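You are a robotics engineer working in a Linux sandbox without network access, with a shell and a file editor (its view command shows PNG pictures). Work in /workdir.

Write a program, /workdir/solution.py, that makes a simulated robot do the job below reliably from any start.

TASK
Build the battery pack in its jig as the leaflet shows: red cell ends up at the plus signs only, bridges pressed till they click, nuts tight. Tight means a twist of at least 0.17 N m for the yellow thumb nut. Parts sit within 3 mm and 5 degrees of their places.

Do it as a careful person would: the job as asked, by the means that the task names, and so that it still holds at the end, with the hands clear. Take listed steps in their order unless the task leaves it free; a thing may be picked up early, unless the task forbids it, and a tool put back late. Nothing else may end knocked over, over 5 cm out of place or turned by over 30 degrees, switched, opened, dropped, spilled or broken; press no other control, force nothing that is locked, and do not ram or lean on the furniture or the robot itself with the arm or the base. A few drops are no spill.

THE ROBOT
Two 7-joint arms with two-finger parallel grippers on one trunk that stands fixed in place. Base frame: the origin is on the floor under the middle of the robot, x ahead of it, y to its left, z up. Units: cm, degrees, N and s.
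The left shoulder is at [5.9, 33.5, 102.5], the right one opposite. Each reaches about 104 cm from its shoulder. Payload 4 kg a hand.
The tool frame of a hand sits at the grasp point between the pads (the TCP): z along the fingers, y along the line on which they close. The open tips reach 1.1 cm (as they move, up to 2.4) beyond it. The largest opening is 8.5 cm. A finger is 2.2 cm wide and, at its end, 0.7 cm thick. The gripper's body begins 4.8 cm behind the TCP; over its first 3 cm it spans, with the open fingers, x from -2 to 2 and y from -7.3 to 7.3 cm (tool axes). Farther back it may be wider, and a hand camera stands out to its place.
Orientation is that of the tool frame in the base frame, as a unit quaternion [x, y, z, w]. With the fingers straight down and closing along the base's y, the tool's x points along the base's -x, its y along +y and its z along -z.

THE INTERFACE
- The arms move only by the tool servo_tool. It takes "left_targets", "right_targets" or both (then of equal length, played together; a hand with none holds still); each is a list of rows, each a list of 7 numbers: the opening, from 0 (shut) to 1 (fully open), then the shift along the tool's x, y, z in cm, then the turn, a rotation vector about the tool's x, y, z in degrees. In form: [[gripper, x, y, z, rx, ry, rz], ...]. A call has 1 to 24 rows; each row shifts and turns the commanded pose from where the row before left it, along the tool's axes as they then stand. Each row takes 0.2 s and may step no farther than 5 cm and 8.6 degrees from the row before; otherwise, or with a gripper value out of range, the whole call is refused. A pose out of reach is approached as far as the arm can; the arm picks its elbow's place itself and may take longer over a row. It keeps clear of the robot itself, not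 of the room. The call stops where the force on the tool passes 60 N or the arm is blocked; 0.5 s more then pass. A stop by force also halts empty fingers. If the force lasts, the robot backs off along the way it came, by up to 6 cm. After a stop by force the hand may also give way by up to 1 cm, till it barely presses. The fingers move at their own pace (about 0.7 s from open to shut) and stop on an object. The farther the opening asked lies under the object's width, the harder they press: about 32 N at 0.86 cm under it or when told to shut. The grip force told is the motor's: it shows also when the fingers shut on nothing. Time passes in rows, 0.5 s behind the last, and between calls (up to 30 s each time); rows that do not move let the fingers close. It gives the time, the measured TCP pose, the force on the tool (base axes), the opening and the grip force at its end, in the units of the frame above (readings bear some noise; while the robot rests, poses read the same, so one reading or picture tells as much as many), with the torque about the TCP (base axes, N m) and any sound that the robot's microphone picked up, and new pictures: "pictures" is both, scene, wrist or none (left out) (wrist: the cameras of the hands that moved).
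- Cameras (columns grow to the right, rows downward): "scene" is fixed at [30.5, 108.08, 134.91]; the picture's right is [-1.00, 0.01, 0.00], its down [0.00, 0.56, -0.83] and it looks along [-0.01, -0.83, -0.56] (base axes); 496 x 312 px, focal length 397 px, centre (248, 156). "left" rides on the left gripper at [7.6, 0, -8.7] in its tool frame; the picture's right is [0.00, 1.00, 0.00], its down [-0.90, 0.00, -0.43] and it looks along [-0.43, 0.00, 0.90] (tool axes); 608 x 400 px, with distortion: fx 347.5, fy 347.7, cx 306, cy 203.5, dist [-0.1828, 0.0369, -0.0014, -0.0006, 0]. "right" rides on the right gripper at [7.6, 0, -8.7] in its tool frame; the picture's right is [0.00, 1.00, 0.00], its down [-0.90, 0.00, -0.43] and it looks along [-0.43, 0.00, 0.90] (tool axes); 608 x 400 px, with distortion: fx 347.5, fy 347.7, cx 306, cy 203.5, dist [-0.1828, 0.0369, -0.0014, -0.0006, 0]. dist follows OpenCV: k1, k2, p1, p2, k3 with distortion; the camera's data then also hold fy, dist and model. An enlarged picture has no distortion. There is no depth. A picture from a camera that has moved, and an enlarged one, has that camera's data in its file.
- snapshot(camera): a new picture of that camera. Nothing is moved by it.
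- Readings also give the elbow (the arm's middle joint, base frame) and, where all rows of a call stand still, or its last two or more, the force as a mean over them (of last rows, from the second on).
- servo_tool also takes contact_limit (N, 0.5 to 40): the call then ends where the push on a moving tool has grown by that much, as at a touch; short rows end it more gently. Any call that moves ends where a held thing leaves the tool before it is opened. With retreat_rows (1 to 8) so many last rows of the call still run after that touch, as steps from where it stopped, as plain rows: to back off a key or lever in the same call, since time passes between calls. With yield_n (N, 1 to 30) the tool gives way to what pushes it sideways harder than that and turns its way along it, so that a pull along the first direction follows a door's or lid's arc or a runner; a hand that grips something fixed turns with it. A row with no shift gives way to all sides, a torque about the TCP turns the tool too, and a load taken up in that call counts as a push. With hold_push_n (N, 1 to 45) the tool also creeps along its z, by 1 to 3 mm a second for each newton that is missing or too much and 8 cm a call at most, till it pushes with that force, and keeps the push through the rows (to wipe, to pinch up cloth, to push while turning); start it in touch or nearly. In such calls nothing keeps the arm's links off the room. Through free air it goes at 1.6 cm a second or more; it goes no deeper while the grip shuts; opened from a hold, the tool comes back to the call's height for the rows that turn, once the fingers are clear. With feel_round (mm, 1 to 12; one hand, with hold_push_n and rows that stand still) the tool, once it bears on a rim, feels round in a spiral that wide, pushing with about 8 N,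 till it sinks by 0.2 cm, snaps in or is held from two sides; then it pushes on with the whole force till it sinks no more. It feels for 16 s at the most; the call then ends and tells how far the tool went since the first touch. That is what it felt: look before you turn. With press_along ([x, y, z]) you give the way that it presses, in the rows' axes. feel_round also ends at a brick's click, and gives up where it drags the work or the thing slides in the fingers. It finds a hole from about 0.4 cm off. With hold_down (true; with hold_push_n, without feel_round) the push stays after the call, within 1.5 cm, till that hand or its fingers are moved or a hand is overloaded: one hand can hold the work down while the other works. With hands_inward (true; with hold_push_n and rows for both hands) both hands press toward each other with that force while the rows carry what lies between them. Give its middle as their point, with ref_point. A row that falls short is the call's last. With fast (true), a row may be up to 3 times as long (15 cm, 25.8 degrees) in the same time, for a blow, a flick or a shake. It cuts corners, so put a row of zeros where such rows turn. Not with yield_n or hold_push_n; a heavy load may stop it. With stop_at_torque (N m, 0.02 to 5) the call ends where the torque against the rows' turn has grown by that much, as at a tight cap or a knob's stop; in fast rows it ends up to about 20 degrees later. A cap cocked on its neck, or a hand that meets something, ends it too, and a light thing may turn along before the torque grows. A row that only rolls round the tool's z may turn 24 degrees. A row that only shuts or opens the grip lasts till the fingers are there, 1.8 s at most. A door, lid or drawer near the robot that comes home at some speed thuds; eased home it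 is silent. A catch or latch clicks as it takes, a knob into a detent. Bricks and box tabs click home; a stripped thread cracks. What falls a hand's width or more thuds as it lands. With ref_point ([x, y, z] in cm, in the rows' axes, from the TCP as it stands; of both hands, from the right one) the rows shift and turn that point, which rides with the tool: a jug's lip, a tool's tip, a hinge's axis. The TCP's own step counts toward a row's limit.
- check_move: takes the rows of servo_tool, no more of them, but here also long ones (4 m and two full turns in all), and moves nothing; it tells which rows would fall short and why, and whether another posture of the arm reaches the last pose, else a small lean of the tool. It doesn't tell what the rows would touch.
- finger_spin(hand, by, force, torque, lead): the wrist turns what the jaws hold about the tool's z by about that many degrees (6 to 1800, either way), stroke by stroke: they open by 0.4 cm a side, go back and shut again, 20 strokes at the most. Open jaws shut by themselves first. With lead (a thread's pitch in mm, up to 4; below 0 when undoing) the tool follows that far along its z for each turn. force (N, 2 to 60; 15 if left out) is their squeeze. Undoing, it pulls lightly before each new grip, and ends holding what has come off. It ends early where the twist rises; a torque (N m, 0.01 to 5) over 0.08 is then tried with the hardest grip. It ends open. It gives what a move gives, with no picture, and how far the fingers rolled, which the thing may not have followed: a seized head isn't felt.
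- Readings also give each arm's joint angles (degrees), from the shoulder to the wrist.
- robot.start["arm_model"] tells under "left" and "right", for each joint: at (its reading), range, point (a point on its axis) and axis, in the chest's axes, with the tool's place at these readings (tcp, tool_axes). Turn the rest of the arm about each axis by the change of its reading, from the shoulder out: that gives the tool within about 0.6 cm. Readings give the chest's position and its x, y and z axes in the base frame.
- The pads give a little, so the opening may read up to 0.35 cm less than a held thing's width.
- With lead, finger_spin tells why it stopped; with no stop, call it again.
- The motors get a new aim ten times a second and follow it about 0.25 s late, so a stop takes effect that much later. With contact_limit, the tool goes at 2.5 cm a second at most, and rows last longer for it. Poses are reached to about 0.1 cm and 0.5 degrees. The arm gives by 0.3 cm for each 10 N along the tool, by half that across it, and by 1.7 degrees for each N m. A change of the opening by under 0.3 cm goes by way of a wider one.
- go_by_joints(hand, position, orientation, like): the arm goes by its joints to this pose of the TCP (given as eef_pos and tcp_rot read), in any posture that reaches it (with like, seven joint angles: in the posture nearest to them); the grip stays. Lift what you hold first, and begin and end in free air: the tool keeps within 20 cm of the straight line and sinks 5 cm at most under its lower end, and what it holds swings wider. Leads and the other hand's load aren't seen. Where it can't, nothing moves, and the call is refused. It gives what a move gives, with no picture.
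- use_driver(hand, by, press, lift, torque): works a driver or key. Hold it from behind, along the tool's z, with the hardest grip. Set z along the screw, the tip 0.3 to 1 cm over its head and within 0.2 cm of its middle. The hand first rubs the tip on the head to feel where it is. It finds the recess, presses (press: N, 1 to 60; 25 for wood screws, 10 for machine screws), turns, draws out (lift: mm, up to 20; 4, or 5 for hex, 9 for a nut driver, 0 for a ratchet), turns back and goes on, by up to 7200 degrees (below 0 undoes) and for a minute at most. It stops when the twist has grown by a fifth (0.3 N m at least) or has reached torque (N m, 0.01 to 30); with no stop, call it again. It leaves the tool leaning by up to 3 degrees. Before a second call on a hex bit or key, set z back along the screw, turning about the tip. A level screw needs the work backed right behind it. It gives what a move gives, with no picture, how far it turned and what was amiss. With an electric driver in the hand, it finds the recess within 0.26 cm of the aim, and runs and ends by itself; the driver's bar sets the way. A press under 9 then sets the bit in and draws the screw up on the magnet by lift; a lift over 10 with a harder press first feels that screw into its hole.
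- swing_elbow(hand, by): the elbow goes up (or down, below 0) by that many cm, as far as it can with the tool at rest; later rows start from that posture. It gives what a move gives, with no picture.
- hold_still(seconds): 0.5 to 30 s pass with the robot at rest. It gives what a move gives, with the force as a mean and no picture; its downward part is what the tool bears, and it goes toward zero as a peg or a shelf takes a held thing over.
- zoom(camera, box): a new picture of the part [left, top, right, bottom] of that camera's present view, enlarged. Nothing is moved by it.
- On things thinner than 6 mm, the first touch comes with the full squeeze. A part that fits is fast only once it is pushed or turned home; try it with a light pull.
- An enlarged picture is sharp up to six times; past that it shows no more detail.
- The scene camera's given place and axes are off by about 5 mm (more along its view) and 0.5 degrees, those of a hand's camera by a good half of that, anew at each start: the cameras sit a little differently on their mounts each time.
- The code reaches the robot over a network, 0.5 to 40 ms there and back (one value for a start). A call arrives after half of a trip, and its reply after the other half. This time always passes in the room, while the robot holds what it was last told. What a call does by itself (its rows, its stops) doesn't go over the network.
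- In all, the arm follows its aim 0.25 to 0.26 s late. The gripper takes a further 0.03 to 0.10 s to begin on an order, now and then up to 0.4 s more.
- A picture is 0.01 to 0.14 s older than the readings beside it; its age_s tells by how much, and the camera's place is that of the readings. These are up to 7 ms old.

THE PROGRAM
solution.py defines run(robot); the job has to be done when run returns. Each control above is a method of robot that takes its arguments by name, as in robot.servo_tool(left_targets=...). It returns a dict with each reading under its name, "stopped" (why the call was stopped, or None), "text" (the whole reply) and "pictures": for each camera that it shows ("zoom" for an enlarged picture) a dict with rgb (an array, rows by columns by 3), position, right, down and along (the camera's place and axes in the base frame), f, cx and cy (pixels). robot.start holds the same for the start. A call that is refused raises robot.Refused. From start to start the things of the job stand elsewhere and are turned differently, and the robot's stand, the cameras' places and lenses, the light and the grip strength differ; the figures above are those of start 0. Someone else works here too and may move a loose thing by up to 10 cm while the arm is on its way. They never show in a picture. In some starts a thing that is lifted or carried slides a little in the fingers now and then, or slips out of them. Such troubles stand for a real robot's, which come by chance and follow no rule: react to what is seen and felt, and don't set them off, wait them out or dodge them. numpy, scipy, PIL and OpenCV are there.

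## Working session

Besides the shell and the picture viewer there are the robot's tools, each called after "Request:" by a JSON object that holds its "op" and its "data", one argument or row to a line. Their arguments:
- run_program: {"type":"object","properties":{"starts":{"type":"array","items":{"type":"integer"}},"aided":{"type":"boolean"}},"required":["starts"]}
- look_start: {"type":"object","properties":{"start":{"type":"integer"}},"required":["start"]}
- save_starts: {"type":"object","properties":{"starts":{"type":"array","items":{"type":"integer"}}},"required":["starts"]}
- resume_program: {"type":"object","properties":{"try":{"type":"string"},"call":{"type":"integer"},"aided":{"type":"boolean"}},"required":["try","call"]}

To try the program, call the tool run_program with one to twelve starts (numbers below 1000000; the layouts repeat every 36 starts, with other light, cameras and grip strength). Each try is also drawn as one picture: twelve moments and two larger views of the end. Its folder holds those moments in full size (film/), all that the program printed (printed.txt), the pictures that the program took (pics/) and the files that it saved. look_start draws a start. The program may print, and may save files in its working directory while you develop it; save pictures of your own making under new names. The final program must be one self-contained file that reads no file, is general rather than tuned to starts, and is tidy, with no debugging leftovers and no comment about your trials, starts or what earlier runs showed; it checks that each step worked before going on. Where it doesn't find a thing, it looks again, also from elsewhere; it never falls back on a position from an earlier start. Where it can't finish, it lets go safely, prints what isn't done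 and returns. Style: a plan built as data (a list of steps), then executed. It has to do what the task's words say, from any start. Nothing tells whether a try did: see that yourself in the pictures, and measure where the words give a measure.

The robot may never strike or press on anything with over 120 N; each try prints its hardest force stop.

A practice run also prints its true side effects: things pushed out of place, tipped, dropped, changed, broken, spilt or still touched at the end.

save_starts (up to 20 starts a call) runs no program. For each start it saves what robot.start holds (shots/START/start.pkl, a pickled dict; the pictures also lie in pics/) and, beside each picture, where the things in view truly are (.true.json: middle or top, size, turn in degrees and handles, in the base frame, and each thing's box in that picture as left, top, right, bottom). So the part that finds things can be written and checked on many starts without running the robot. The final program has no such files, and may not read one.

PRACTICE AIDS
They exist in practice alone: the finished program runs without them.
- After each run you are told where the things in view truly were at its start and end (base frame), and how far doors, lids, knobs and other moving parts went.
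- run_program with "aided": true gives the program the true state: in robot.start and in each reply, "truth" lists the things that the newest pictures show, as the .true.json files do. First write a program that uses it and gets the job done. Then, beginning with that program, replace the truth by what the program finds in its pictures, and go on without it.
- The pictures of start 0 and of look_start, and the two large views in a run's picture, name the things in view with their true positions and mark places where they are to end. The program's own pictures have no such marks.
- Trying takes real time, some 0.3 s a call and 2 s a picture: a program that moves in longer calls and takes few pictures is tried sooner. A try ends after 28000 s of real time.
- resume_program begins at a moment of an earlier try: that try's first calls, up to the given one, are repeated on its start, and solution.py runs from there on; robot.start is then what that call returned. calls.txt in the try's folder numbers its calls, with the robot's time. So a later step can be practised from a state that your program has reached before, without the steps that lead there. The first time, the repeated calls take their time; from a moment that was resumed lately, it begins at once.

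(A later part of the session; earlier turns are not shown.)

```bash
cd /workdir; cat src/00_head.py src/10_math.py src/15_parts.py src/20_view.py
```

```text
"""Builds the six-cell battery pack in its jig. Units: cm, degrees, N, s."""

import itertools
import math
from dataclasses import dataclass, replace
from functools import cached_property

import cv2
import numpy as np
from scipy.optimize import least_squares
from scipy.spatial.transform import Rotation

# ---------------------------------------------------------------- poses

UP = np.array([0.0, 0.0, 1.0])
FINGERS_DOWN = np.diag([-1.0, 1.0, -1.0])


class Trouble(Exception):
    """A step did not go as planned; it may be tried again."""


class Dropped(Trouble):
    """A part has left the fingers."""

    def __init__(self, shape, place):
        super().__init__(f"the {shape.name} slipped out of the fingers")
        self.shape, self.place = shape, place


def unit(v):
    v = np.asarray(v, float)
    return v / np.maximum(np.linalg.norm(v, axis=-1, keepdims=True), 1e-9)


def rot(vector):
    """The matrix of a rotation vector in degrees."""
    return cv2.Rodrigues(np.radians(np.asarray(vector, float)))[0]


def rotvec(matrix):
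    return Rotation.from_matrix(matrix).as_rotvec(degrees=True)


def pose(place=(0, 0, 0), turn=np.eye(3)):
    T = np.eye(4)
    T[:3, :3], T[:3, 3] = turn, place
    return T


def flat(x, y, z, yaw=0.0):
    return pose((x, y, z), rot(UP * yaw))


def shifted(T, by):
    return pose(T[:3, 3] + by, T[:3, :3])


def inverse(T):
    return pose(-T[:3, :3].T @ T[:3, 3], T[:3, :3].T)


def apply(T, points):
    return np.asarray(points, float) @ T[:3, :3].T + T[:3, 3]


def turned(T, vector, about):
    """T turned by a rotation vector about a point, both in the base frame."""
    R = rot(vector)
    return pose(about + R @ (T[:3, 3] - about), R @ T[:3, :3])


def heading(v):
    return math.degrees(math.atan2(v[1], v[0]))


def bearing(degrees):
    return np.array([math.cos(math.radians(degrees)), math.sin(math.radians(degrees)), 0.0])


def wrap(angle, period=360.0):
    return (angle + period / 2) % period - period / 2


def angle_between(a, b):
    return math.degrees(math.acos(np.clip(unit(a) @ unit(b), -1, 1)))


def turn_between(A, B):
    return math.degrees(math.acos(np.clip((np.sum(A[:3, :3] * B[:3, :3]) - 1) / 2, -1, 1)))


def between(A, B, share):
    vector = rotvec(B[:3, :3] @ A[:3, :3].T)
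    return pose(A[:3, 3] + (B - A)[:3, 3] * share, rot(vector * share) @ A[:3, :3])


def line(A, B, step, turn=4.0):
    """Poses from A to B, without A, at most a step and a turn apart."""
    count = max(math.ceil(np.linalg.norm((B - A)[:3, 3]) / step), math.ceil(turn_between(A, B) / turn), 1)
    return [between(A, B, (i + 1) / count) for i in range(count)]


def swing(a, b):
    """The shortest rotation vector that takes direction a to direction b."""
    return unit(np.cross(a, b)) * angle_between(a, b)


def gap_xy(a, b):
    return float(np.hypot(a[0] - b[0], a[1] - b[1]))


def upright(T):
    """Whether its z points up or down rather than sideways."""
    return abs(T[2, 2]) > 0.7


def tool_turn(yaw, pitch=0.0):
    """Fingers down, the camera opposite to yaw; a pitch above 0 lifts the camera's side."""
    return rot(UP * yaw) @ FINGERS_DOWN @ rot((0, pitch, 0))

# ---------------------------------------------------------------- the things, as measured

PITCH = 2.3
POCKETS = PITCH * (np.arange(6) - 2.5)
POSTS = np.array([-7.9, 7.9])
RACK_HOLES = 2.8 * (np.arange(6) - 2.5)
PLUS = np.arange(6) % 2 == 0
SIGN_Y, SIGN_Z = 1.55, 3.65
POST_TIP, SLEEVE_TOP, RACK_FLOOR, MAT_THICKNESS = 10.9, 7.0, 0.4, 0.2


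def circle(radius, z, x=0.0, count=24):
    """Points on a level circle, each with its outward direction."""
    out = np.array([bearing(360 * (i + 0.5) / count) for i in range(count)])
    return np.hstack([out * radius + (x, 0, z), out])


def rectangle(length, width, z, step=0.4):
    """Points on a level rectangle, each with its outward direction."""
    def spread(size):
        count = max(round(size / step), 2)
        return (np.arange(count) + 0.5) * size / count - size / 2
    return np.array([(x, s * width / 2, z, 0, s, 0) for s in (-1, 1) for x in spread(length)]
                    + [(s * length / 2, y, z, s, 0, 0) for s in (-1, 1) for y in spread(width)])


def grid(*axes):
    return np.array(list(itertools.product(*map(np.atleast_1d, axes))), float)


@dataclass(eq=False)
class Shape:
    """A kind of thing. Its axes sit in its middle, z up as it stands; a cell's z points to its red end."""
    name: str
    size: tuple
    colours: tuple
    count: int = 1
    round: bool = False
    body: tuple = None       # the heights between which its outline holds
    marks: tuple = ()        # holes and prints on its end faces
    grip_z: float = 0.0      # how far down the pads come

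    def rim(self, z, step=0.4):
        length, width, _ = self.size
        return circle(width / 2, z, count=round(7 / step)) if self.round else rectangle(length, width, z, step)

    @cached_property
    def spins(self):
        """The turns about its z that leave it looking the same."""
        return [flat(0, 0, 0, yaw) for yaw in (range(0, 360, 15) if self.round else (0, 180))]

    @cached_property
    def surface(self):
        length, width, height = self.size
        step = 0.45 if length < 9 else 0.7
        top = grid(np.arange(step - length / 2, length / 2 - step / 2, step), (-width / 5, width / 5), height / 2)
        levels = np.linspace(-height / 2, height / 2, math.ceil(height / step) + 1)
        return np.vstack([top, *(self.rim(z, step)[:, :3] for z in levels)])


def holes(radius, z, places):
    return tuple(circle(radius, z, x) for x in places)


CELL = Shape("cell", (1.78, 1.78, 6.5), ("purple", "red"), 6, True, (-3.21, 3.15),
             (circle(0.37, 3.25), circle(0.69, -3.25)), 1.2)
SPACER = Shape("spacer", (18.0, 4.0, 1.0), ("pale",), 1, False, (-0.5, 0.5),
               holes(0.96, 0.5, POCKETS) + holes(0.34, 0.5, POSTS), -0.25)
BRIDGE = Shape("bridge", (4.25, 1.94, 1.5), ("orange",), 3, False, (-0.34, 0.63),
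               (rectangle(3.0, 0.56, 0.75, 0.3),), -0.1)
HOOD = Shape("hood", (17.94, 3.97, 1.8), ("teal",), 1, False, (-0.87, 0.9), holes(0.31, 0.9, POSTS), -0.45)
NUT = Shape("nut", (2.21, 2.21, 1.4), ("yellow",), 2, True, (-0.34, 0.7), (circle(0.3, 0.7),), -0.35)
RACK = Shape("rack", (17.4, 4.0, 2.0), ("pale",), 1, False, (-1.0, 1.0), holes(1.02, 1.0, RACK_HOLES))
BASE = Shape("base", (18.0, 4.0, SIGN_Z), ("dark",))
JIG = Shape("jig", (21.0, 6.6, 2.2), ("wood",))

# ---------------------------------------------------------------- pictures

PIXEL_MIDDLE = 0.5
MAT_RGB = np.array([0.80, 1.0, 0.88])
# hue from, hue to, least saturation, most saturation, least and most brightness against the mat's
COLOURS = {
    "mat": [(105, 170, 0.11, 0.36, 0.35, 2.0)],
    "wood": [(22, 44, 0.25, 0.56, 0.6, 9.0)],
    "purple": [(235, 300, 0.25, 1.0, 0.15, 9.0)],
    "red": [(325, 370, 0.28, 1.0, 0.25, 9.0)],
    "orange": [(10, 27, 0.52, 1.0, 0.3, 9.0), (10, 32, 0.62, 1.0, 0.3, 9.0), (10, 24, 0.4, 1.0, 1.5, 9.0)],
    "yellow": [(35, 58, 0.55, 1.0, 0.3, 9.0), (41, 58, 0.35, 1.0, 1.5, 9.0)],
    "teal": [(170, 200, 0.33, 1.0, 0.2, 9.0), (174, 205, 0.15, 1.0, 0.9, 9.0)],
    "pale": [(0, 360, 0.0, 0.15, 1.0, 9.0)],
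    "dark": [(0, 360, 0.0, 0.6, 0.0, 0.68)],
}


class View:
    """A picture with its camera, whose place is corrected by the mount's known error."""

    def __init__(self, picture, error=np.zeros(6), mat=None):
        self.rgb = picture["rgb"]
        self.size = self.rgb.shape[1], self.rgb.shape[0]
        u, _, vt = np.linalg.svd(np.array([picture["right"], picture["down"], picture["along"]], float).T)
        self.given = pose(picture["position"], u @ vt)
        self.focal = np.array([picture["f"], picture.get("fy", picture["f"])], float)
        self.centre = np.array([picture["cx"], picture["cy"]], float) - PIXEL_MIDDLE
        self.dist = np.array(picture.get("dist", np.zeros(5)), float)
        self.correct(error)
        self.hidden = np.zeros(self.rgb.shape[:2], bool)
        smooth = cv2.GaussianBlur(self.rgb.astype(np.float32) / 255, (0, 0), 0.7)
        self.mat = self.mat_colour(smooth, mat)
        self.even = smooth * (MAT_RGB / self.mat).astype(np.float32)
        self.hsv = cv2.cvtColor(self.even, cv2.COLOR_RGB2HSV)
        self.masks = {}

    @staticmethod
    def mat_colour(smooth, usual):
        """The green mat's colour in this picture: the measure of its brightness and colour cast."""
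        pixels = smooth[::4, ::4]
        hue, saturation, value = cv2.split(cv2.cvtColor(np.ascontiguousarray(pixels), cv2.COLOR_RGB2HSV))
        green = (hue > 65) & (hue < 162) & (saturation > 0.1) & (saturation < 0.36) & (value > 0.18)
        if green.mean() > 0.05:
            return np.median(pixels[green], axis=0)
        return np.array([0.34, 0.4, 0.33]) if usual is None else usual

    def correct(self, error):
        self.camera = self.given @ pose(error[:3], rot(error[3:]))
        self.eye = self.camera[:3, 3]

    def mask(self, colours):
        if colours not in self.masks:
            hue, saturation, value = cv2.split(self.hsv)
            found = np.zeros(hue.shape, bool)
            for first, last, grey, full, dim, bright in sum((COLOURS[name] for name in colours), []):
                found |= (((hue - first) % 360 <= last - first) & (saturation >= grey) & (saturation <= full)
                          & (value >= dim) & (value <= bright))
            self.masks[colours] = found
        return self.masks[colours]

    def test(self, points, colours):
        """For each point: whether it is in sight, and whether one of the colours shows there."""
        pixels = self.project(points)
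        index = np.clip(np.rint(pixels), 0, np.array(self.size) - 1).astype(int)
        seen = self.shows(pixels)
        return seen, seen & self.mask(colours)[index[..., 1], index[..., 0]]

    def project(self, points):
        """Pixels of points; those behind the camera or far to its side land outside the picture."""
        local = (np.asarray(points, float) - self.eye) @ self.camera[:3, :3]
        depth = np.maximum(local[..., 2], np.maximum(np.hypot(local[..., 0], local[..., 1]) / 2.0, 1e-3))
        x, y = local[..., 0] / depth, local[..., 1] / depth
        k1, k2, p1, p2, k3 = self.dist
        r2 = x * x + y * y
        bulge = 1 + r2 * (k1 + r2 * (k2 + r2 * k3))
        bent = np.stack([x * bulge + 2 * p1 * x * y + p2 * (r2 + 2 * x * x),
                         y * bulge + p1 * (r2 + 2 * y * y) + 2 * p2 * x * y], -1)
        return bent * self.focal + self.centre

    def ground(self, pixels, z):
        """Where the rays of pixels meet the level z."""
        lens = np.array([[self.focal[0], 0, self.centre[0]], [0, self.focal[1], self.centre[1]], [0, 0, 1]])
        level = cv2.undistortPointsIter(np.array(pixels, float).reshape(-1, 1, 2), lens, self.dist, None, None,
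                                        (cv2.TERM_CRITERIA_COUNT, 15, 0)).reshape(-1, 2)
        rays = np.column_stack([level, np.ones(len(level))]) @ self.camera[:3, :3].T
        return self.eye + rays * ((z - self.eye[2]) / np.minimum(rays[:, 2], -0.02))[:, None]

    def sample(self, image, pixels):
        grid = np.asarray(pixels, np.float32)
        rows = grid.reshape(-1, grid.shape[-2], 2)
        found = cv2.remap(image, rows, None, cv2.INTER_LINEAR, borderMode=cv2.BORDER_REPLICATE)
        return found.reshape(grid.shape[:-1] + image.shape[2:])

    def shows(self, pixels, border=2):
        pixels = np.asarray(pixels)
        inside = ((pixels >= border) & (pixels <= np.array(self.size) - 1 - border)).all(-1)
        index = np.clip(np.rint(pixels), 0, np.array(self.size) - 1).astype(int)
        return inside & ~self.hidden[index[..., 1], index[..., 0]]

    def cover(self, points, margin=0):
        """The part of the picture that the hull of the points covers."""
        covered = np.zeros(self.hidden.shape, np.uint8)
        ahead = points[(points - self.eye) @ self.camera[:3, 2] > 0.5]
        if len(ahead) > 2:
            hull = cv2.convexHull(np.rint(self.project(ahead)).astype(np.int32))
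            cv2.fillConvexPoly(covered, hull, 1)
            cv2.polylines(covered, [hull], True, 1, 2 * margin + 1)
        return covered > 0

    def scale(self, point):
        """Pixels to a centimetre at that point."""
        return self.focal[0] / np.linalg.norm(point - self.eye)
```

```bash
cd /workdir; cat src/30_arm.py src/32_hand.py
```

```text
# ---------------------------------------------------------------- the arms

MAX_GAP = 8.5
ROW_CM, ROW_DEG, ROLL_DEG, MAX_ROWS = 4.5, 8.3, 23.0, 24
FOLDED_REACH, LEAST_SHOULDER_ANGLE = 29.0, 11.0
PARK_JOINTS = [-46, 16, 0, 80, 0, 84, 0]
CAMERA_AT = np.array([7.6, 0.0, -8.7])
CAMERA_LOOKS = unit([-0.43, 0.0, 0.90])


class Arm:
    """One arm: what it can reach, and its moves as rows for the servo."""

    def __init__(self, robot, side):
        self.robot, self.side = robot, side
        self.readings = dict(robot.start)
        model = robot.start["arm_model"][side]
        chest = pose(robot.start["chest position"], np.array(robot.start["chest axes"]).T)
        joints = apply(chest, model["point"])
        self.shoulder = np.array([*joints[0, :2], joints[1, 2]])
        self.upper = np.linalg.norm(joints[3] - joints[1])
        self.fore = np.linalg.norm(joints[5] - joints[3])
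        self.hand = np.linalg.norm(apply(chest, model["tcp"]) - joints[5])
        self.span = self.upper + self.fore - 0.6
        self.bend_limit = model["range"][5][1] - 4.0
        self.roll_sign = np.sign(np.dot(model["axis"][6], model["tool_axes"][2]))
        self.aim = self.tool
        self.opening = min(self.gap, MAX_GAP)
        self.camera_error = np.zeros(6)
        self.base = self.mat_colour = None
        self.load = None
        self.outward = np.sign(self.shoulder[1])
        self.park = pose((35, 64 * self.outward, 108), tool_turn(226 * self.outward))

    def read(self, name):
        return self.readings[f"{self.side}_{name}"]

    @property
    def tool(self):
        return pose(self.read("eef_pos"), Rotation.from_quat(self.read("tcp_rot")).as_matrix())

    @property
    def gap(self):
        return self.read("finger_gap")

    @property
    def force(self):
        return np.array(self.read("ft_force"))

    def wrist(self, T):
        return T[:3, 3] - self.hand * T[:3, 2]

    def elbow(self, T):
        """The elbow's highest place for this pose of the tool."""
        line = self.wrist(T) - self.shoulder
        length = np.clip(np.linalg.norm(line), 12.0, self.upper + self.fore - 1e-3)
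        along = (self.upper ** 2 - self.fore ** 2 + length ** 2) / (2 * length)
        line = unit(line)
        return self.shoulder + along * line + math.sqrt(self.upper ** 2 - along ** 2) * unit(UP - line[2] * line)

    def roll(self, T):
        """The last joint's angle about the tool's z: 0 with the camera away from the elbow."""
        forearm = T[:3, :3].T @ (self.wrist(T) - self.elbow(T))
        return -heading(forearm)

    def overreach(self, T):
        """How far the wrist is too far out from the shoulder, and how far too near to it or over it."""
        x, y, z = self.wrist(T) - self.shoulder
        elbow = self.upper * bearing(90 - LEAST_SHOULDER_ANGLE)
        farthest, folded, overhead = np.sqrt(np.maximum(
            [self.span ** 2 - z ** 2, FOLDED_REACH ** 2 - z ** 2, self.fore ** 2 - (z - elbow[1]) ** 2], 0))
        return math.hypot(x, y) - farthest, max(folded, elbow[0] + overhead) - math.hypot(x, y)

    def reaches(self, T, spare=0.0, roll_limit=152.0):
        wrist = self.wrist(T)
        if np.linalg.norm(wrist - self.shoulder) > self.span - spare + 1e-6 or self.overreach(T)[1] > 0.5 - 2 * min(spare, 0):
            return False
        bend = angle_between(wrist - self.elbow(T), T[:3, 2])
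        return 8.0 < bend < self.bend_limit and abs(self.roll(T)) < roll_limit

    def way_to(self, T, start=None):
        """A rough measure of the way between two poses: 1 for half a metre, or for a third of a turn."""
        start = self.aim if start is None else start
        return gap_xy(T[:3, 3], start[:3, 3]) / 50 + abs(self.roll(T) - self.roll(start)) / 120

    def within_reach(self, T):
        """T, moved level toward the shoulder or away from it as far as the arm asks for."""
        far, near = np.maximum(self.overreach(T), 0)
        return shifted(T, (near - far) * unit((self.wrist(T) - self.shoulder) * (1, 1, 0)))

    def split(self, T):
        """A pose as wrist place, lean and yaw, the yaw counted from the last joint's end stop."""
        lean = swing(-UP, T[:3, 2])
        yaw = heading((rot(-lean) @ T[:3, :3] @ FINGERS_DOWN)[:, 0])
        wrist = self.wrist(T)
        stop = heading(wrist - self.shoulder)
        if T is self.aim:
            expected = 180.0 - self.roll_sign * self.read("joint angles")[6]
        else:
            expected = 180.0 - self.roll(T)
        return np.array([*wrist, *lean, stop + expected + wrap(yaw - stop - expected)])

    def join(self, state):
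        R = rot(state[3:6]) @ tool_turn(state[6])
        return pose(state[:3] + self.hand * R[:, 2], R)

    def route(self, corners):
        """Poses a row apart through the corners; the wrist goes straight and never winds up."""
        states = [self.split(T) for T in corners]
        legs = []
        for a, b in zip(states, states[1:]):
            way = max(np.linalg.norm(self.join(b)[:3, 3] - self.join(a)[:3, 3]) / ROW_CM,
                      np.linalg.norm((b - a)[:3]) / (1.5 * ROW_CM))
            legs.append((a, b, way, np.linalg.norm((b - a)[3:]) / ROW_DEG))
        poses = []
        for a, b, way, turn in legs:
            rows = max(way, turn)
            if rows < 0.01:
                continue
            ease = min(0.5 / rows, 0.5) if way > 0.4 else 0.0
            shares = np.linspace(ease / 2, 1 - ease / 2, math.ceil(rows) + 1)
            poses += [self.within_reach(self.join(a + s * (b - a))) for s in shares if 0 < s < 1] + [self.join(b)]
        return poses

    def rows(self, poses, gap):
        rows, last = [], self.aim
        for T in poses:
            step = inverse(last) @ T
            turn = rotvec(step[:3, :3])
            rolls = np.abs(step[:3, 3]).max() < 1e-6 and np.abs(turn[:2]).max() < 1e-6
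            count = max(1, math.ceil(np.linalg.norm(step[:3, 3]) / (ROW_CM + 0.4)),
                        math.ceil(np.linalg.norm(turn) / (ROLL_DEG if rolls else ROW_DEG + 0.25)))
            for i in range(count):
                shift = rot(-turn * i / count) @ step[:3, 3] / count
                rows.append([round(float(v), 5) + 0.0 for v in (gap / MAX_GAP, *shift, *(turn / count))])
            last = T
        return rows

    def note(self, reply):
        self.readings.update(reply)
        return reply

    def follow(self, poses, gap=None, **options):
        """Go through the poses. Gives the last reply, with all that was heard in its text."""
        self.opening = self.opening if gap is None else gap
        rows, texts = self.rows(poses, self.opening), []
        for first in range(0, len(rows), MAX_ROWS):
            reply = self.note(self.robot.servo_tool(
                **{f"{self.side}_targets": rows[first:first + MAX_ROWS]}, **options))
            texts.append(reply["text"])
            if reply["stopped"]:
                break
        reply["text"] = "\n".join(texts)
        if "is now the measured one" in reply["text"] or "out of reach" in reply["text"]:
            self.aim = self.tool
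        elif reply["stopped"] or "hold_push_n" in options:
            nearest = min(poses, key=lambda T: np.linalg.norm(T[:3] - self.tool[:3]))
            self.aim = self.tool if "stop_at_torque" in options else pose(self.tool[:3, 3], nearest[:3, :3])
        else:
            self.aim = between(poses[-1], self.tool, 0.7)
        if self.load and self.opening == 0 and ("left the tool" in reply["text"] or self.gap < 0.8):
            shape, self.load = self.load.shape, None
            raise Dropped(shape, self.tool[:3, 3])
        return reply

    def go(self, *corners, gap=None):
        reply = self.follow(self.route([self.aim, *corners]) or corners[-1:], gap)
        if reply["stopped"] or np.linalg.norm((self.tool - corners[-1])[:3, 3]) > 2 or turn_between(self.tool, corners[-1]) > 5:
            raise Trouble(f"the {self.side} hand fell short: {reply['stopped'] or 'out of reach'}")

    def slide(self, T, step=1.5, **options):
        return self.follow(line(self.aim, T, step), **options)

    def raise_elbow(self):
        """Bring back an elbow that has strayed to the side."""
        stray = np.linalg.norm(self.read("elbow") - self.elbow(self.tool))
        if stray > 12:
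            self.note(self.robot.swing_elbow(hand=self.side, by=float(stray)))

    def unwind(self):
        """Go to the parking place by the joints, which puts the whole arm into its usual posture."""
        self.note(self.robot.go_by_joints(hand=self.side, position=self.park[:3, 3].tolist(), like=PARK_JOINTS,
                                          orientation=Rotation.from_matrix(self.park[:3, :3]).as_quat().tolist()))
        self.aim = self.tool

    def grip(self, gap):
        return self.follow([self.aim], gap)

    def hold(self, T):
        """Note that the load is at this pose; the pads keep it in their middle."""
        self.load.pose = inverse(self.tool) @ T
        self.load.pose[1, 3] = 0.0

    def viewpoint(self, target, yaw, distance, pitch=0.0):
        """The tool's pose from which the hand's camera has the target in its middle."""
        R = tool_turn(yaw, pitch)
        return pose(target - R @ (CAMERA_AT + distance * CAMERA_LOOKS), R)

# ---------------------------------------------------------------- the room that a hand takes

PAD_HALF, FOREARM_RADIUS, FAR = 1.1, 5.5, 3.0
# from and to along the tool's x, y and z: palm, body, sensor box, camera, wrist module, wrist
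HAND_BODY = [(-2, 2, -3, 3, -9, -4.8), (-3.8, 3.8, -4, 4, -17, -9.3), (-5.3, -3.3, -1.9, 1.9, -12.4, -8.3),
             (3.8, 10.2, -1.7, 1.7, -12, -8.2), (3.8, 8.3, -4.6, 4.6, -17.5, -14.3), (-4.4, 4.4, -4.4, 4.4, -36, -17)]


def tip_reach(gap):
    """How far the finger tips stand beyond the TCP at this opening."""
    return math.sqrt(5.715 ** 2 - (gap / 2 - 0.55) ** 2) - 3.29


def finger_blocks(gap):
    h, tip = gap / 2, tip_reach(gap)
    links = [(PAD_HALF, h, h + 0.75, tip - 3.8, tip), (PAD_HALF, h, h + 1.35, tip - 3.8, tip - 0.8),
             (1.8, h - 0.1, h + 3.3, tip - 5.5, tip - 3.8),
             (2.0, 0.8, max(h + 3.2, h / 4 + 5.2), tip - 7.5, tip - 5.5), (2.0, 0.0, h / 4 + 6.3, -9.5, tip - 7.5)]
    return np.array([(-x, x, *sorted((s * near, s * far)), back, front)
                     for x, near, far, back, front in links for s in (1, -1)]).reshape(-1, 3, 2)


def block_distances(T, blocks, points, level):
    """How far each block, given in the axes of T, is from the nearest point, and how far from the table."""
    middles, halves = blocks.mean(2), (blocks[..., 1] - blocks[..., 0]) / 2
    local = apply(inverse(T), points)
    local = local[((local > blocks[..., 0].min(0) - FAR) & (local < blocks[..., 1].max(0) + FAR)).all(1)]
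    beyond = np.abs(local[:, None] - middles) - halves
    distances = np.linalg.norm(beyond.clip(0), axis=2) + beyond.max(2, initial=-math.inf).clip(None, 0)
    return distances.min(0, initial=FAR), apply(T, middles)[:, 2] - halves @ np.abs(T[2, :3]) - level


class Room:
    """The free room on the bench, for a hand and what it holds."""

    def __init__(self, bench, but=None):
        self.points, self.level = bench.obstacles(but), bench.level
        self.tall = self.points[self.points[:, 2] > self.level + POST_TIP + 1]

    def round_hand(self, T, gap):
        return block_distances(T, np.vstack([finger_blocks(gap), np.reshape(HAND_BODY, (-1, 3, 2))]),
                               self.points, self.level)

    def round_part(self, shape, T, table=True):
        block = np.array(shape.size)[None, :, None] * (-0.5, 0.5)
        return float(np.min(block_distances(T, block, self.points, self.level)[:1 + table]))

    def round_forearm(self, arm, T):
        wrist = arm.wrist(T)
        line, points = arm.elbow(T) - wrist, self.tall - wrist
        along = np.clip(points @ line / (line @ line), 0, 1)
        return np.linalg.norm(points - along[:, None] * line, axis=1).min(initial=math.inf) - FOREARM_RADIUS

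    def on_the_way(self, arm, T, gap):
        """The least room round the hand, the forearm and the load at this pose."""
        least = min(np.min(self.round_hand(T, gap)), self.round_forearm(arm, T))
        return min(least, self.round_part(arm.load.shape, T @ arm.load.pose)) if arm.load else least
```

```bash
cd /workdir; cat src/40_fit.py src/41_spot.py src/42_base.py
```

```text
# ---------------------------------------------------------------- measuring a thing by its edges

PROFILE_STEP = 0.5


def visible_edges(shape, eye):
    """Points on the edges that show from an eye in the shape's own axes, and each edge's direction."""
    found = []
    for z, face_shows in zip(shape.body, (eye[2] < shape.body[0], eye[2] > shape.body[1])):
        rim = shape.rim(z, 0.25 if shape.size[0] < 9 else 0.5)
        side_shows = ((eye - rim[:, :3]) * rim[:, 3:]).sum(1) > 0
        found.append(rim[face_shows ^ side_shows if shape is CELL else face_shows | side_shows])
    found += [mark for mark in shape.marks if (eye[2] - mark[0, 2]) * mark[0, 2] > 0]
    found = np.vstack(found)
    points, directions = found[:, :3], np.cross(UP, found[:, 3:])
    radius, away = shape.size[0] / 2, np.hypot(*eye[:2])
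    if shape.round and away > 2 * radius:
        heights = np.arange(shape.body[0] + 0.3, shape.body[1] - 0.2, 0.35)
        flanks = [radius * bearing(heading(eye) + s * math.degrees(math.acos(radius / away))) + UP * z
                  for s in (-1, 1) for z in heights]
        points, directions = np.vstack([points, flanks]), np.vstack([directions, [UP] * len(flanks)])
    return points, directions


def edge_profiles(view, pixels, normals, reach):
    """How strongly the colour changes along each normal: for choosing an edge, and for placing it."""
    steps = np.arange(-reach - 1, reach + 2) * PROFILE_STEP
    colours = view.sample(view.even, pixels[:, None] + steps[:, None] * normals[:, None])
    logs = np.log(colours + 0.12)
    change = logs[:, 2:] - logs[:, :-2]
    strength = np.linalg.norm(change - 0.6 * change.mean(-1, keepdims=True), axis=-1)
    return strength / (strength + 0.06), np.linalg.norm(colours[:, 2:] - colours[:, :-2], axis=-1)


def best_on_grid(strength, slopes, spread):
    """The move within the spread that lays the most edges onto changes of colour."""
    pixels_moved = np.percentile(np.abs(slopes), 90, axis=0) * spread
    counts = np.clip(np.rint(pixels_moved / 1.2), 0, 9).astype(int)
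    moves = grid(*(np.arange(-n, n + 1) * s / max(n, 1) for n, s in zip(counts, spread)))
    slack = 1 + 2 * round(np.max(pixels_moved / np.maximum(counts, 1)) * 0.5 / PROFILE_STEP - 0.5)
    strength = cv2.dilate(strength, np.ones((1, max(slack, 1)), np.uint8))
    last = strength.shape[1] - 1
    index = np.clip(np.rint(moves @ slopes.T / PROFILE_STEP) + last // 2, 0, last).astype(int)
    scores = strength[np.arange(len(slopes)), index].mean(1) - 0.01 * ((moves / spread) ** 2).sum(1)
    return moves[scores.argmax()]


def edge_offsets(strength, sharpness, doubt):
    """Pixels from each point to its edge, and how much that edge counts."""
    steps = (np.arange(strength.shape[1]) - strength.shape[1] // 2) * PROFILE_STEP
    peaks = (sharpness[:, 1:-1] >= sharpness[:, :-2]) & (sharpness[:, 1:-1] > sharpness[:, 2:])
    merit = peaks * strength[:, 1:-1] ** 2 * np.exp(-0.5 * (steps[1:-1] / doubt) ** 2)
    rows, at = np.arange(len(merit)), merit.argmax(1) + 1
    before, peak, after = (sharpness[rows, at + i] for i in (-1, 0, 1))
    between = np.clip(0.5 * (after - before) / np.maximum(2 * peak - before - after, 1e-6), -0.5, 0.5)
    return steps[at] + between * PROFILE_STEP, (merit.max(1) > 0) * np.clip(strength[rows, at] * 3 - 0.6, 0, 1)


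def fit_edges(view, shape, guess, spread, frame=None, floor=-math.inf):
    """The pose near a guess that fits the picture, and the share of its edges that are found there.

    The spread tells how far it may shift and turn along each axis of the frame. Nothing shows below the floor.
    """
    frame = pose(guess[:3, 3]) if frame is None else frame
    free = np.flatnonzero(spread)
    spread = np.array(spread, float)[free]

    def moved(x):
        full = np.zeros(6)
        full[free] = x
        return frame @ pose(full[:3], rot(full[3:])) @ inverse(frame) @ guess

    x = np.zeros(len(free))
    for doubt in (None, 3.0, 2.0, 1.5, 1.2):
        T = moved(x)
        points, directions = visible_edges(shape, apply(inverse(T), view.eye))
        pixels = view.project(apply(T, points))
        shown = view.shows(pixels) & (apply(T, points)[:, 2] > floor)
        if shown.sum() < 12:
            return guess, 0.0
        points, directions, pixels = points[shown], directions[shown], pixels[shown]
        normals = unit(view.project(apply(T, points + 0.01 * directions)) - pixels)[:, ::-1] * (1, -1)
        slopes = np.column_stack([((view.project(apply(moved(x + step), points)) - pixels) * normals).sum(1) / 0.01
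                                  for step in 0.01 * np.eye(len(x))])
        if doubt is None:
            reach = math.ceil(min((np.abs(slopes) @ spread).max(), 80) / PROFILE_STEP)
            x = best_on_grid(edge_profiles(view, pixels, normals, reach)[0], slopes, spread)
            continue
        offsets, trust = edge_offsets(*edge_profiles(view, pixels, normals, round(5 * doubt)), doubt)
        step, prior = np.zeros(len(x)), np.diag(4 / spread ** 2)
        for _ in range(4):
            weights = trust / (1 + ((offsets - slopes @ step) / (0.45 * doubt)) ** 2)
            step = np.linalg.solve(slopes.T * weights @ slopes + prior, slopes.T * weights @ offsets - prior @ x)
        x = x + step
    return moved(x), float(np.mean(trust * (np.abs(offsets - slopes @ step) < 1.2)))

# ---------------------------------------------------------------- spotting things by their colours

TABLE = ("mat", "wood")
END_OVER_END, TOPPLED = rot((180, 0, 0)), rot((0, 90, 0))


@dataclass
class Probe:
    """Points round a thing, counted from the table under it, that show some colours or lack them."""
    points: np.ndarray
    colours: tuple
    share: float = 1.0
    shown: bool = True


@dataclass
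class Rest:
    """A way in which a thing can stand or lie on the table, and what is then seen of it."""
    shape: Shape
    turn: np.ndarray
    height: float
    step: float
    yaws: np.ndarray
    probes: list


def border(length, width, z, step):
    return rectangle(length, width, z, step)[:, :3]


def ring(radius, z, count=10):
    return circle(radius, z, count=count)[:, :3]


def bar_rest(shape, *more):
    length, width, z = shape.size
    return Rest(shape, np.eye(3), z / 2, 0.5, np.arange(0, 180, 3.0), [
        Probe(grid((-8, -3, 3, 8), (-1.5, 1.5), z), shape.colours, 0.8),
        Probe(border(length - 1, width - 1, z, 1.2), shape.colours),
        Probe(border(length + 1.4, width + 1.4, z, 1.2), shape.colours, shown=False),
        Probe(border(length + 3, width + 3, z / 2, 2.0), TABLE, 0.45), *more])


RESTS = [
    Rest(CELL, np.eye(3), 3.25, 0.25, np.zeros(1), [
        Probe(ring(0.63, 6.5), ("red",), 0.8), Probe(ring(1.5, 6.3), ("red",), shown=False),
        Probe(grid(0, 0, (1, 2, 3, 4, 5)), TABLE, 0.8, False)]),
    Rest(CELL, END_OVER_END, 3.25, 0.15, np.zeros(1), [
        Probe(ring(0.82, 6.8, 14), ("purple",), 0.85), Probe(ring(0.4, 6.8), ("purple", "red"), shown=False),
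        Probe(grid(0, 0, (3, 4, 5)), TABLE, 0.8, False)]),
    Rest(CELL, TOPPLED, 0.9, 0.3, np.arange(0, 360, 7.5), [
        Probe(grid((-2.8, -1.4, 0, 1.5), (-0.5, 0.5), 1.1), ("purple",)),
        Probe(grid((2.6, 2.95), (-0.4, 0.4), 1.1), ("red",), 0.75),
        Probe(border(7.8, 3, 0.9, 1.0), CELL.colours, shown=False)]),
    Rest(BRIDGE, np.eye(3), 0.75, 0.3, np.arange(0, 180, 10.0), [
        Probe(border(3.6, 1.3, 1.4, 0.8), ("orange",)), Probe(border(5.4, 3.1, 1.1, 0.8), ("orange",), shown=False),
        Probe(border(6.6, 4.4, 0.5, 1.2), TABLE, 0.45)]),
    Rest(NUT, np.eye(3), 0.7, 0.25, np.zeros(1), [
        Probe(ring(0.75, 1.4), ("yellow",)), Probe(ring(1.7, 1.1, 14), ("yellow",), shown=False),
        Probe(ring(2.3, 0.5, 14), TABLE, 0.45)]),
    bar_rest(SPACER, Probe(grid(POCKETS, (-0.3, 0.3), 0.7), ("pale",), 0.6, False)),
    bar_rest(HOOD),
    bar_rest(RACK),
]
BASE_REST = Rest(BASE, np.eye(3), 0.0, 0.7, np.arange(0, 180, 4.0), [
    Probe(grid((-8, 0, 8), (-1.5, 1.5), 2), ("mat", "teal", "pale"), 0.7, False),
    Probe(border(26, 12, 0, 3.0), ("mat",), 0.6), Probe(border(16.6, 2.4, SIGN_Z, 1.0), ("dark", "red"), 0.5),
    Probe(border(19.6, 5.6, 1.0, 1.2), ("mat",), shown=False), Probe(border(22.6, 8.2, 0.3, 1.2), ("mat",), 0.9)])


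def board(across, up):
    """Points on the leaflet's slanting board; the middle of its lower edge is the origin."""
    return grid(across, up, 0) @ rot((63, 0, 0)).T


LEAFLET_REST = Rest(None, np.eye(3), 0.0, 1.5, np.arange(0, 360, 4.0), [
    Probe(board((-19, -7, 7, 19), (1.5, 9)), ("pale",), 0.75),
    Probe(grid(np.arange(-20, 21, 4), (-1.5, -3), 0), TABLE, 0.85),
    Probe(board(np.arange(-20, 21, 2), 1.0), ("pale",)),
    Probe(board((-20, 20), np.arange(1, 29, 2)), ("pale",)),
    Probe(board((-22.5, 22.5), np.arange(0, 12, 1.5)), ("pale",), shown=False),
    Probe(board(np.arange(-18, 19, 4), np.arange(3, 29, 4)), TABLE, shown=False)])


def agreement(views, probe, clouds):
    """How well the views bear out the probe at each of its placings, from 0 to 1."""
    seen, hits = np.sum([view.test(clouds, probe.colours) for view in views], axis=(0, -1))
    share = (hits if probe.shown else seen - hits) / np.maximum(seen, 0.6 * len(probe.points))
    return np.minimum(share / probe.share, 1) * (0.95 + 0.05 * share)


def spot(views, rest, places, least=0.5, yaws=None):
    """The scores and poses, best first and well apart, of the places at which the views show this rest."""
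    yaws = rest.yaws if yaws is None else yaws
    turns = np.array([rot(UP * yaw).T for yaw in yaws])
    at, turn = np.divmod(np.arange(len(places) * len(turns)), len(turns))
    scores = np.ones(len(at))
    for probe in rest.probes:
        scores *= agreement(views, probe, places[at, None] + (probe.points @ turns)[turn])
        at, turn, scores = (a[scores >= least] for a in (at, turn, scores))
    found = []
    while len(scores):
        best = scores.argmax()
        away, off = np.linalg.norm(places[at] - places[at[best]], axis=1), wrap(yaws[turn] - yaws[turn[best]])
        alike = (away < 1.5) & (np.abs(off) < 25) & (scores > 0.96 * scores[best])
        found.append((scores[best], flat(*places[at[alike]].mean(0), yaws[turn[best]] + off[alike].mean())))
        at, turn, scores = (a[away > max(1.5, 0.6 * np.abs(rest.probes[0].points[:, 0]).max())]
                            for a in (at, turn, scores))
    return found


def likely_places(view, rest, level, middle, radius):
    """Places on the table over which the view shows the rest's first colour."""
    first = rest.probes[0]
    width = 1 + 2 * round(0.6 * view.focal[0] / max(view.eye[2] - level, 10))
    mask = cv2.morphologyEx(np.uint8(view.mask(first.colours) & ~view.hidden), cv2.MORPH_OPEN, np.ones((2, 2)))
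    pixels = np.argwhere(cv2.dilate(mask, np.ones((width, width)))[::2, ::2])[:, ::-1] * 2
    if not len(pixels):
        return np.zeros((0, 3))
    places = view.ground(pixels, level + first.points[:, 2].mean())[:, :2]
    places = places[np.linalg.norm(places - middle[:2], axis=1) < radius]
    places = np.unique(np.rint(places / rest.step) @ (1, 1j)) * rest.step
    return np.column_stack([places.real, places.imag, np.full(len(places), level)])

# ---------------------------------------------------------------- finding the base, and the cameras' mounts

SIGNS = np.array([(x, y, SIGN_Z) for x in POCKETS for y in (-SIGN_Y, SIGN_Y)])
SIGN_IS_PLUS = np.repeat(PLUS, 2)


def sign_inks(view):
    """How much each pixel looks like a white minus and like a red plus."""
    red, green, blue = cv2.split(view.even)
    return np.minimum(np.minimum(red, green), blue), red - np.maximum(green, blue)


def match_signs(view, guess):
    """The base's pose near a guess, either way round, by its row of signs; None if they aren't there."""
    blur = 0.12 * view.scale(guess[:3, 3])
    white, red = (cv2.GaussianBlur(ink, (0, 0), blur) for ink in sign_inks(view))
    between = SIGNS[:-2] + (PITCH / 2, 0, 0)
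    steps = np.arange(-2.0, 2.01, 0.16)
    shifts = np.array([(x, y, 0) for x in steps for y in steps])[:, None]
    best = 0.0, None
    for yaw in np.add.outer((0, 180), np.arange(-9, 9.1, 1.5)).ravel():
        T = guess @ flat(0, 0, 0, yaw)
        signs, ground = view.project(apply(T, SIGNS) + shifts), view.project(apply(T, between) + shifts)
        reds = view.sample(red, signs[:, SIGN_IS_PLUS]) - view.sample(red, ground).mean(1, keepdims=True)
        whites = view.sample(white, signs[:, ~SIGN_IS_PLUS]) - view.sample(white, ground).mean(1, keepdims=True)
        score = np.clip(reds, -0.2, 0.3).mean(1) * np.clip(whites, -0.2, 0.4).mean(1).clip(0)
        if score.max() > best[0]:
            best = score.max(), shifted(T, shifts[score.argmax(), 0])
    return best[1] if best[0] > 0.015 else None


def sign_middles(view, base):
    """The numbers of the signs that show whole, and the pixels of their middles."""
    inks = sign_inks(view)
    patch = np.stack(np.meshgrid(np.linspace(-0.65, 0.65, 53), np.linspace(-0.45, 0.45, 37), [0.0]), -1)[:, :, 0]
    numbers, pixels = [], []
    for number, (middle, plus) in enumerate(zip(SIGNS, SIGN_IS_PLUS)):
        for _ in range(3):
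            grid = view.project(apply(base, middle + patch))
            ink = view.sample(inks[int(plus)], grid)
            low, peak = np.percentile(ink, (20, 99))
            weight = np.clip((ink - low) / max(peak - low, 0.05) - 0.4, 0, 0.3)
            middle = middle + (weight[..., None] * patch).sum((0, 1)) / max(weight.sum(), 1e-6)
        area = weight.mean() / 0.3 * 1.3 * 0.9
        rim = max(weight[:, 0].mean(), weight[:, -1].mean(), weight[0].mean(), weight[-1].mean())
        if view.shows(grid).all() and peak - low > 0.15 and 0.09 < area < 0.38 and rim < 0.04:
            numbers.append(number)
            pixels.append(view.project(apply(base, middle)))
    return numbers, np.array(pixels)


def adjust(base, sightings):
    """The base's pose and the camera's mounting error that agree best with all sightings of the signs."""
    def moved(x):
        return shifted(base, x[:3]) @ flat(0, 0, 0, x[3])

    def misses(x):
        found = [x[4:] / 0.25]
        for view, numbers, pixels in sightings:
            view.correct(x[4:])
            found.append((view.project(apply(moved(x), SIGNS[numbers])) - pixels).ravel() / view.scale(base[:3, 3]) / 0.02)
        return np.concatenate(found)

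    x = least_squares(misses, np.zeros(10), loss="soft_l1").x
    return moved(x), x[4:]
```

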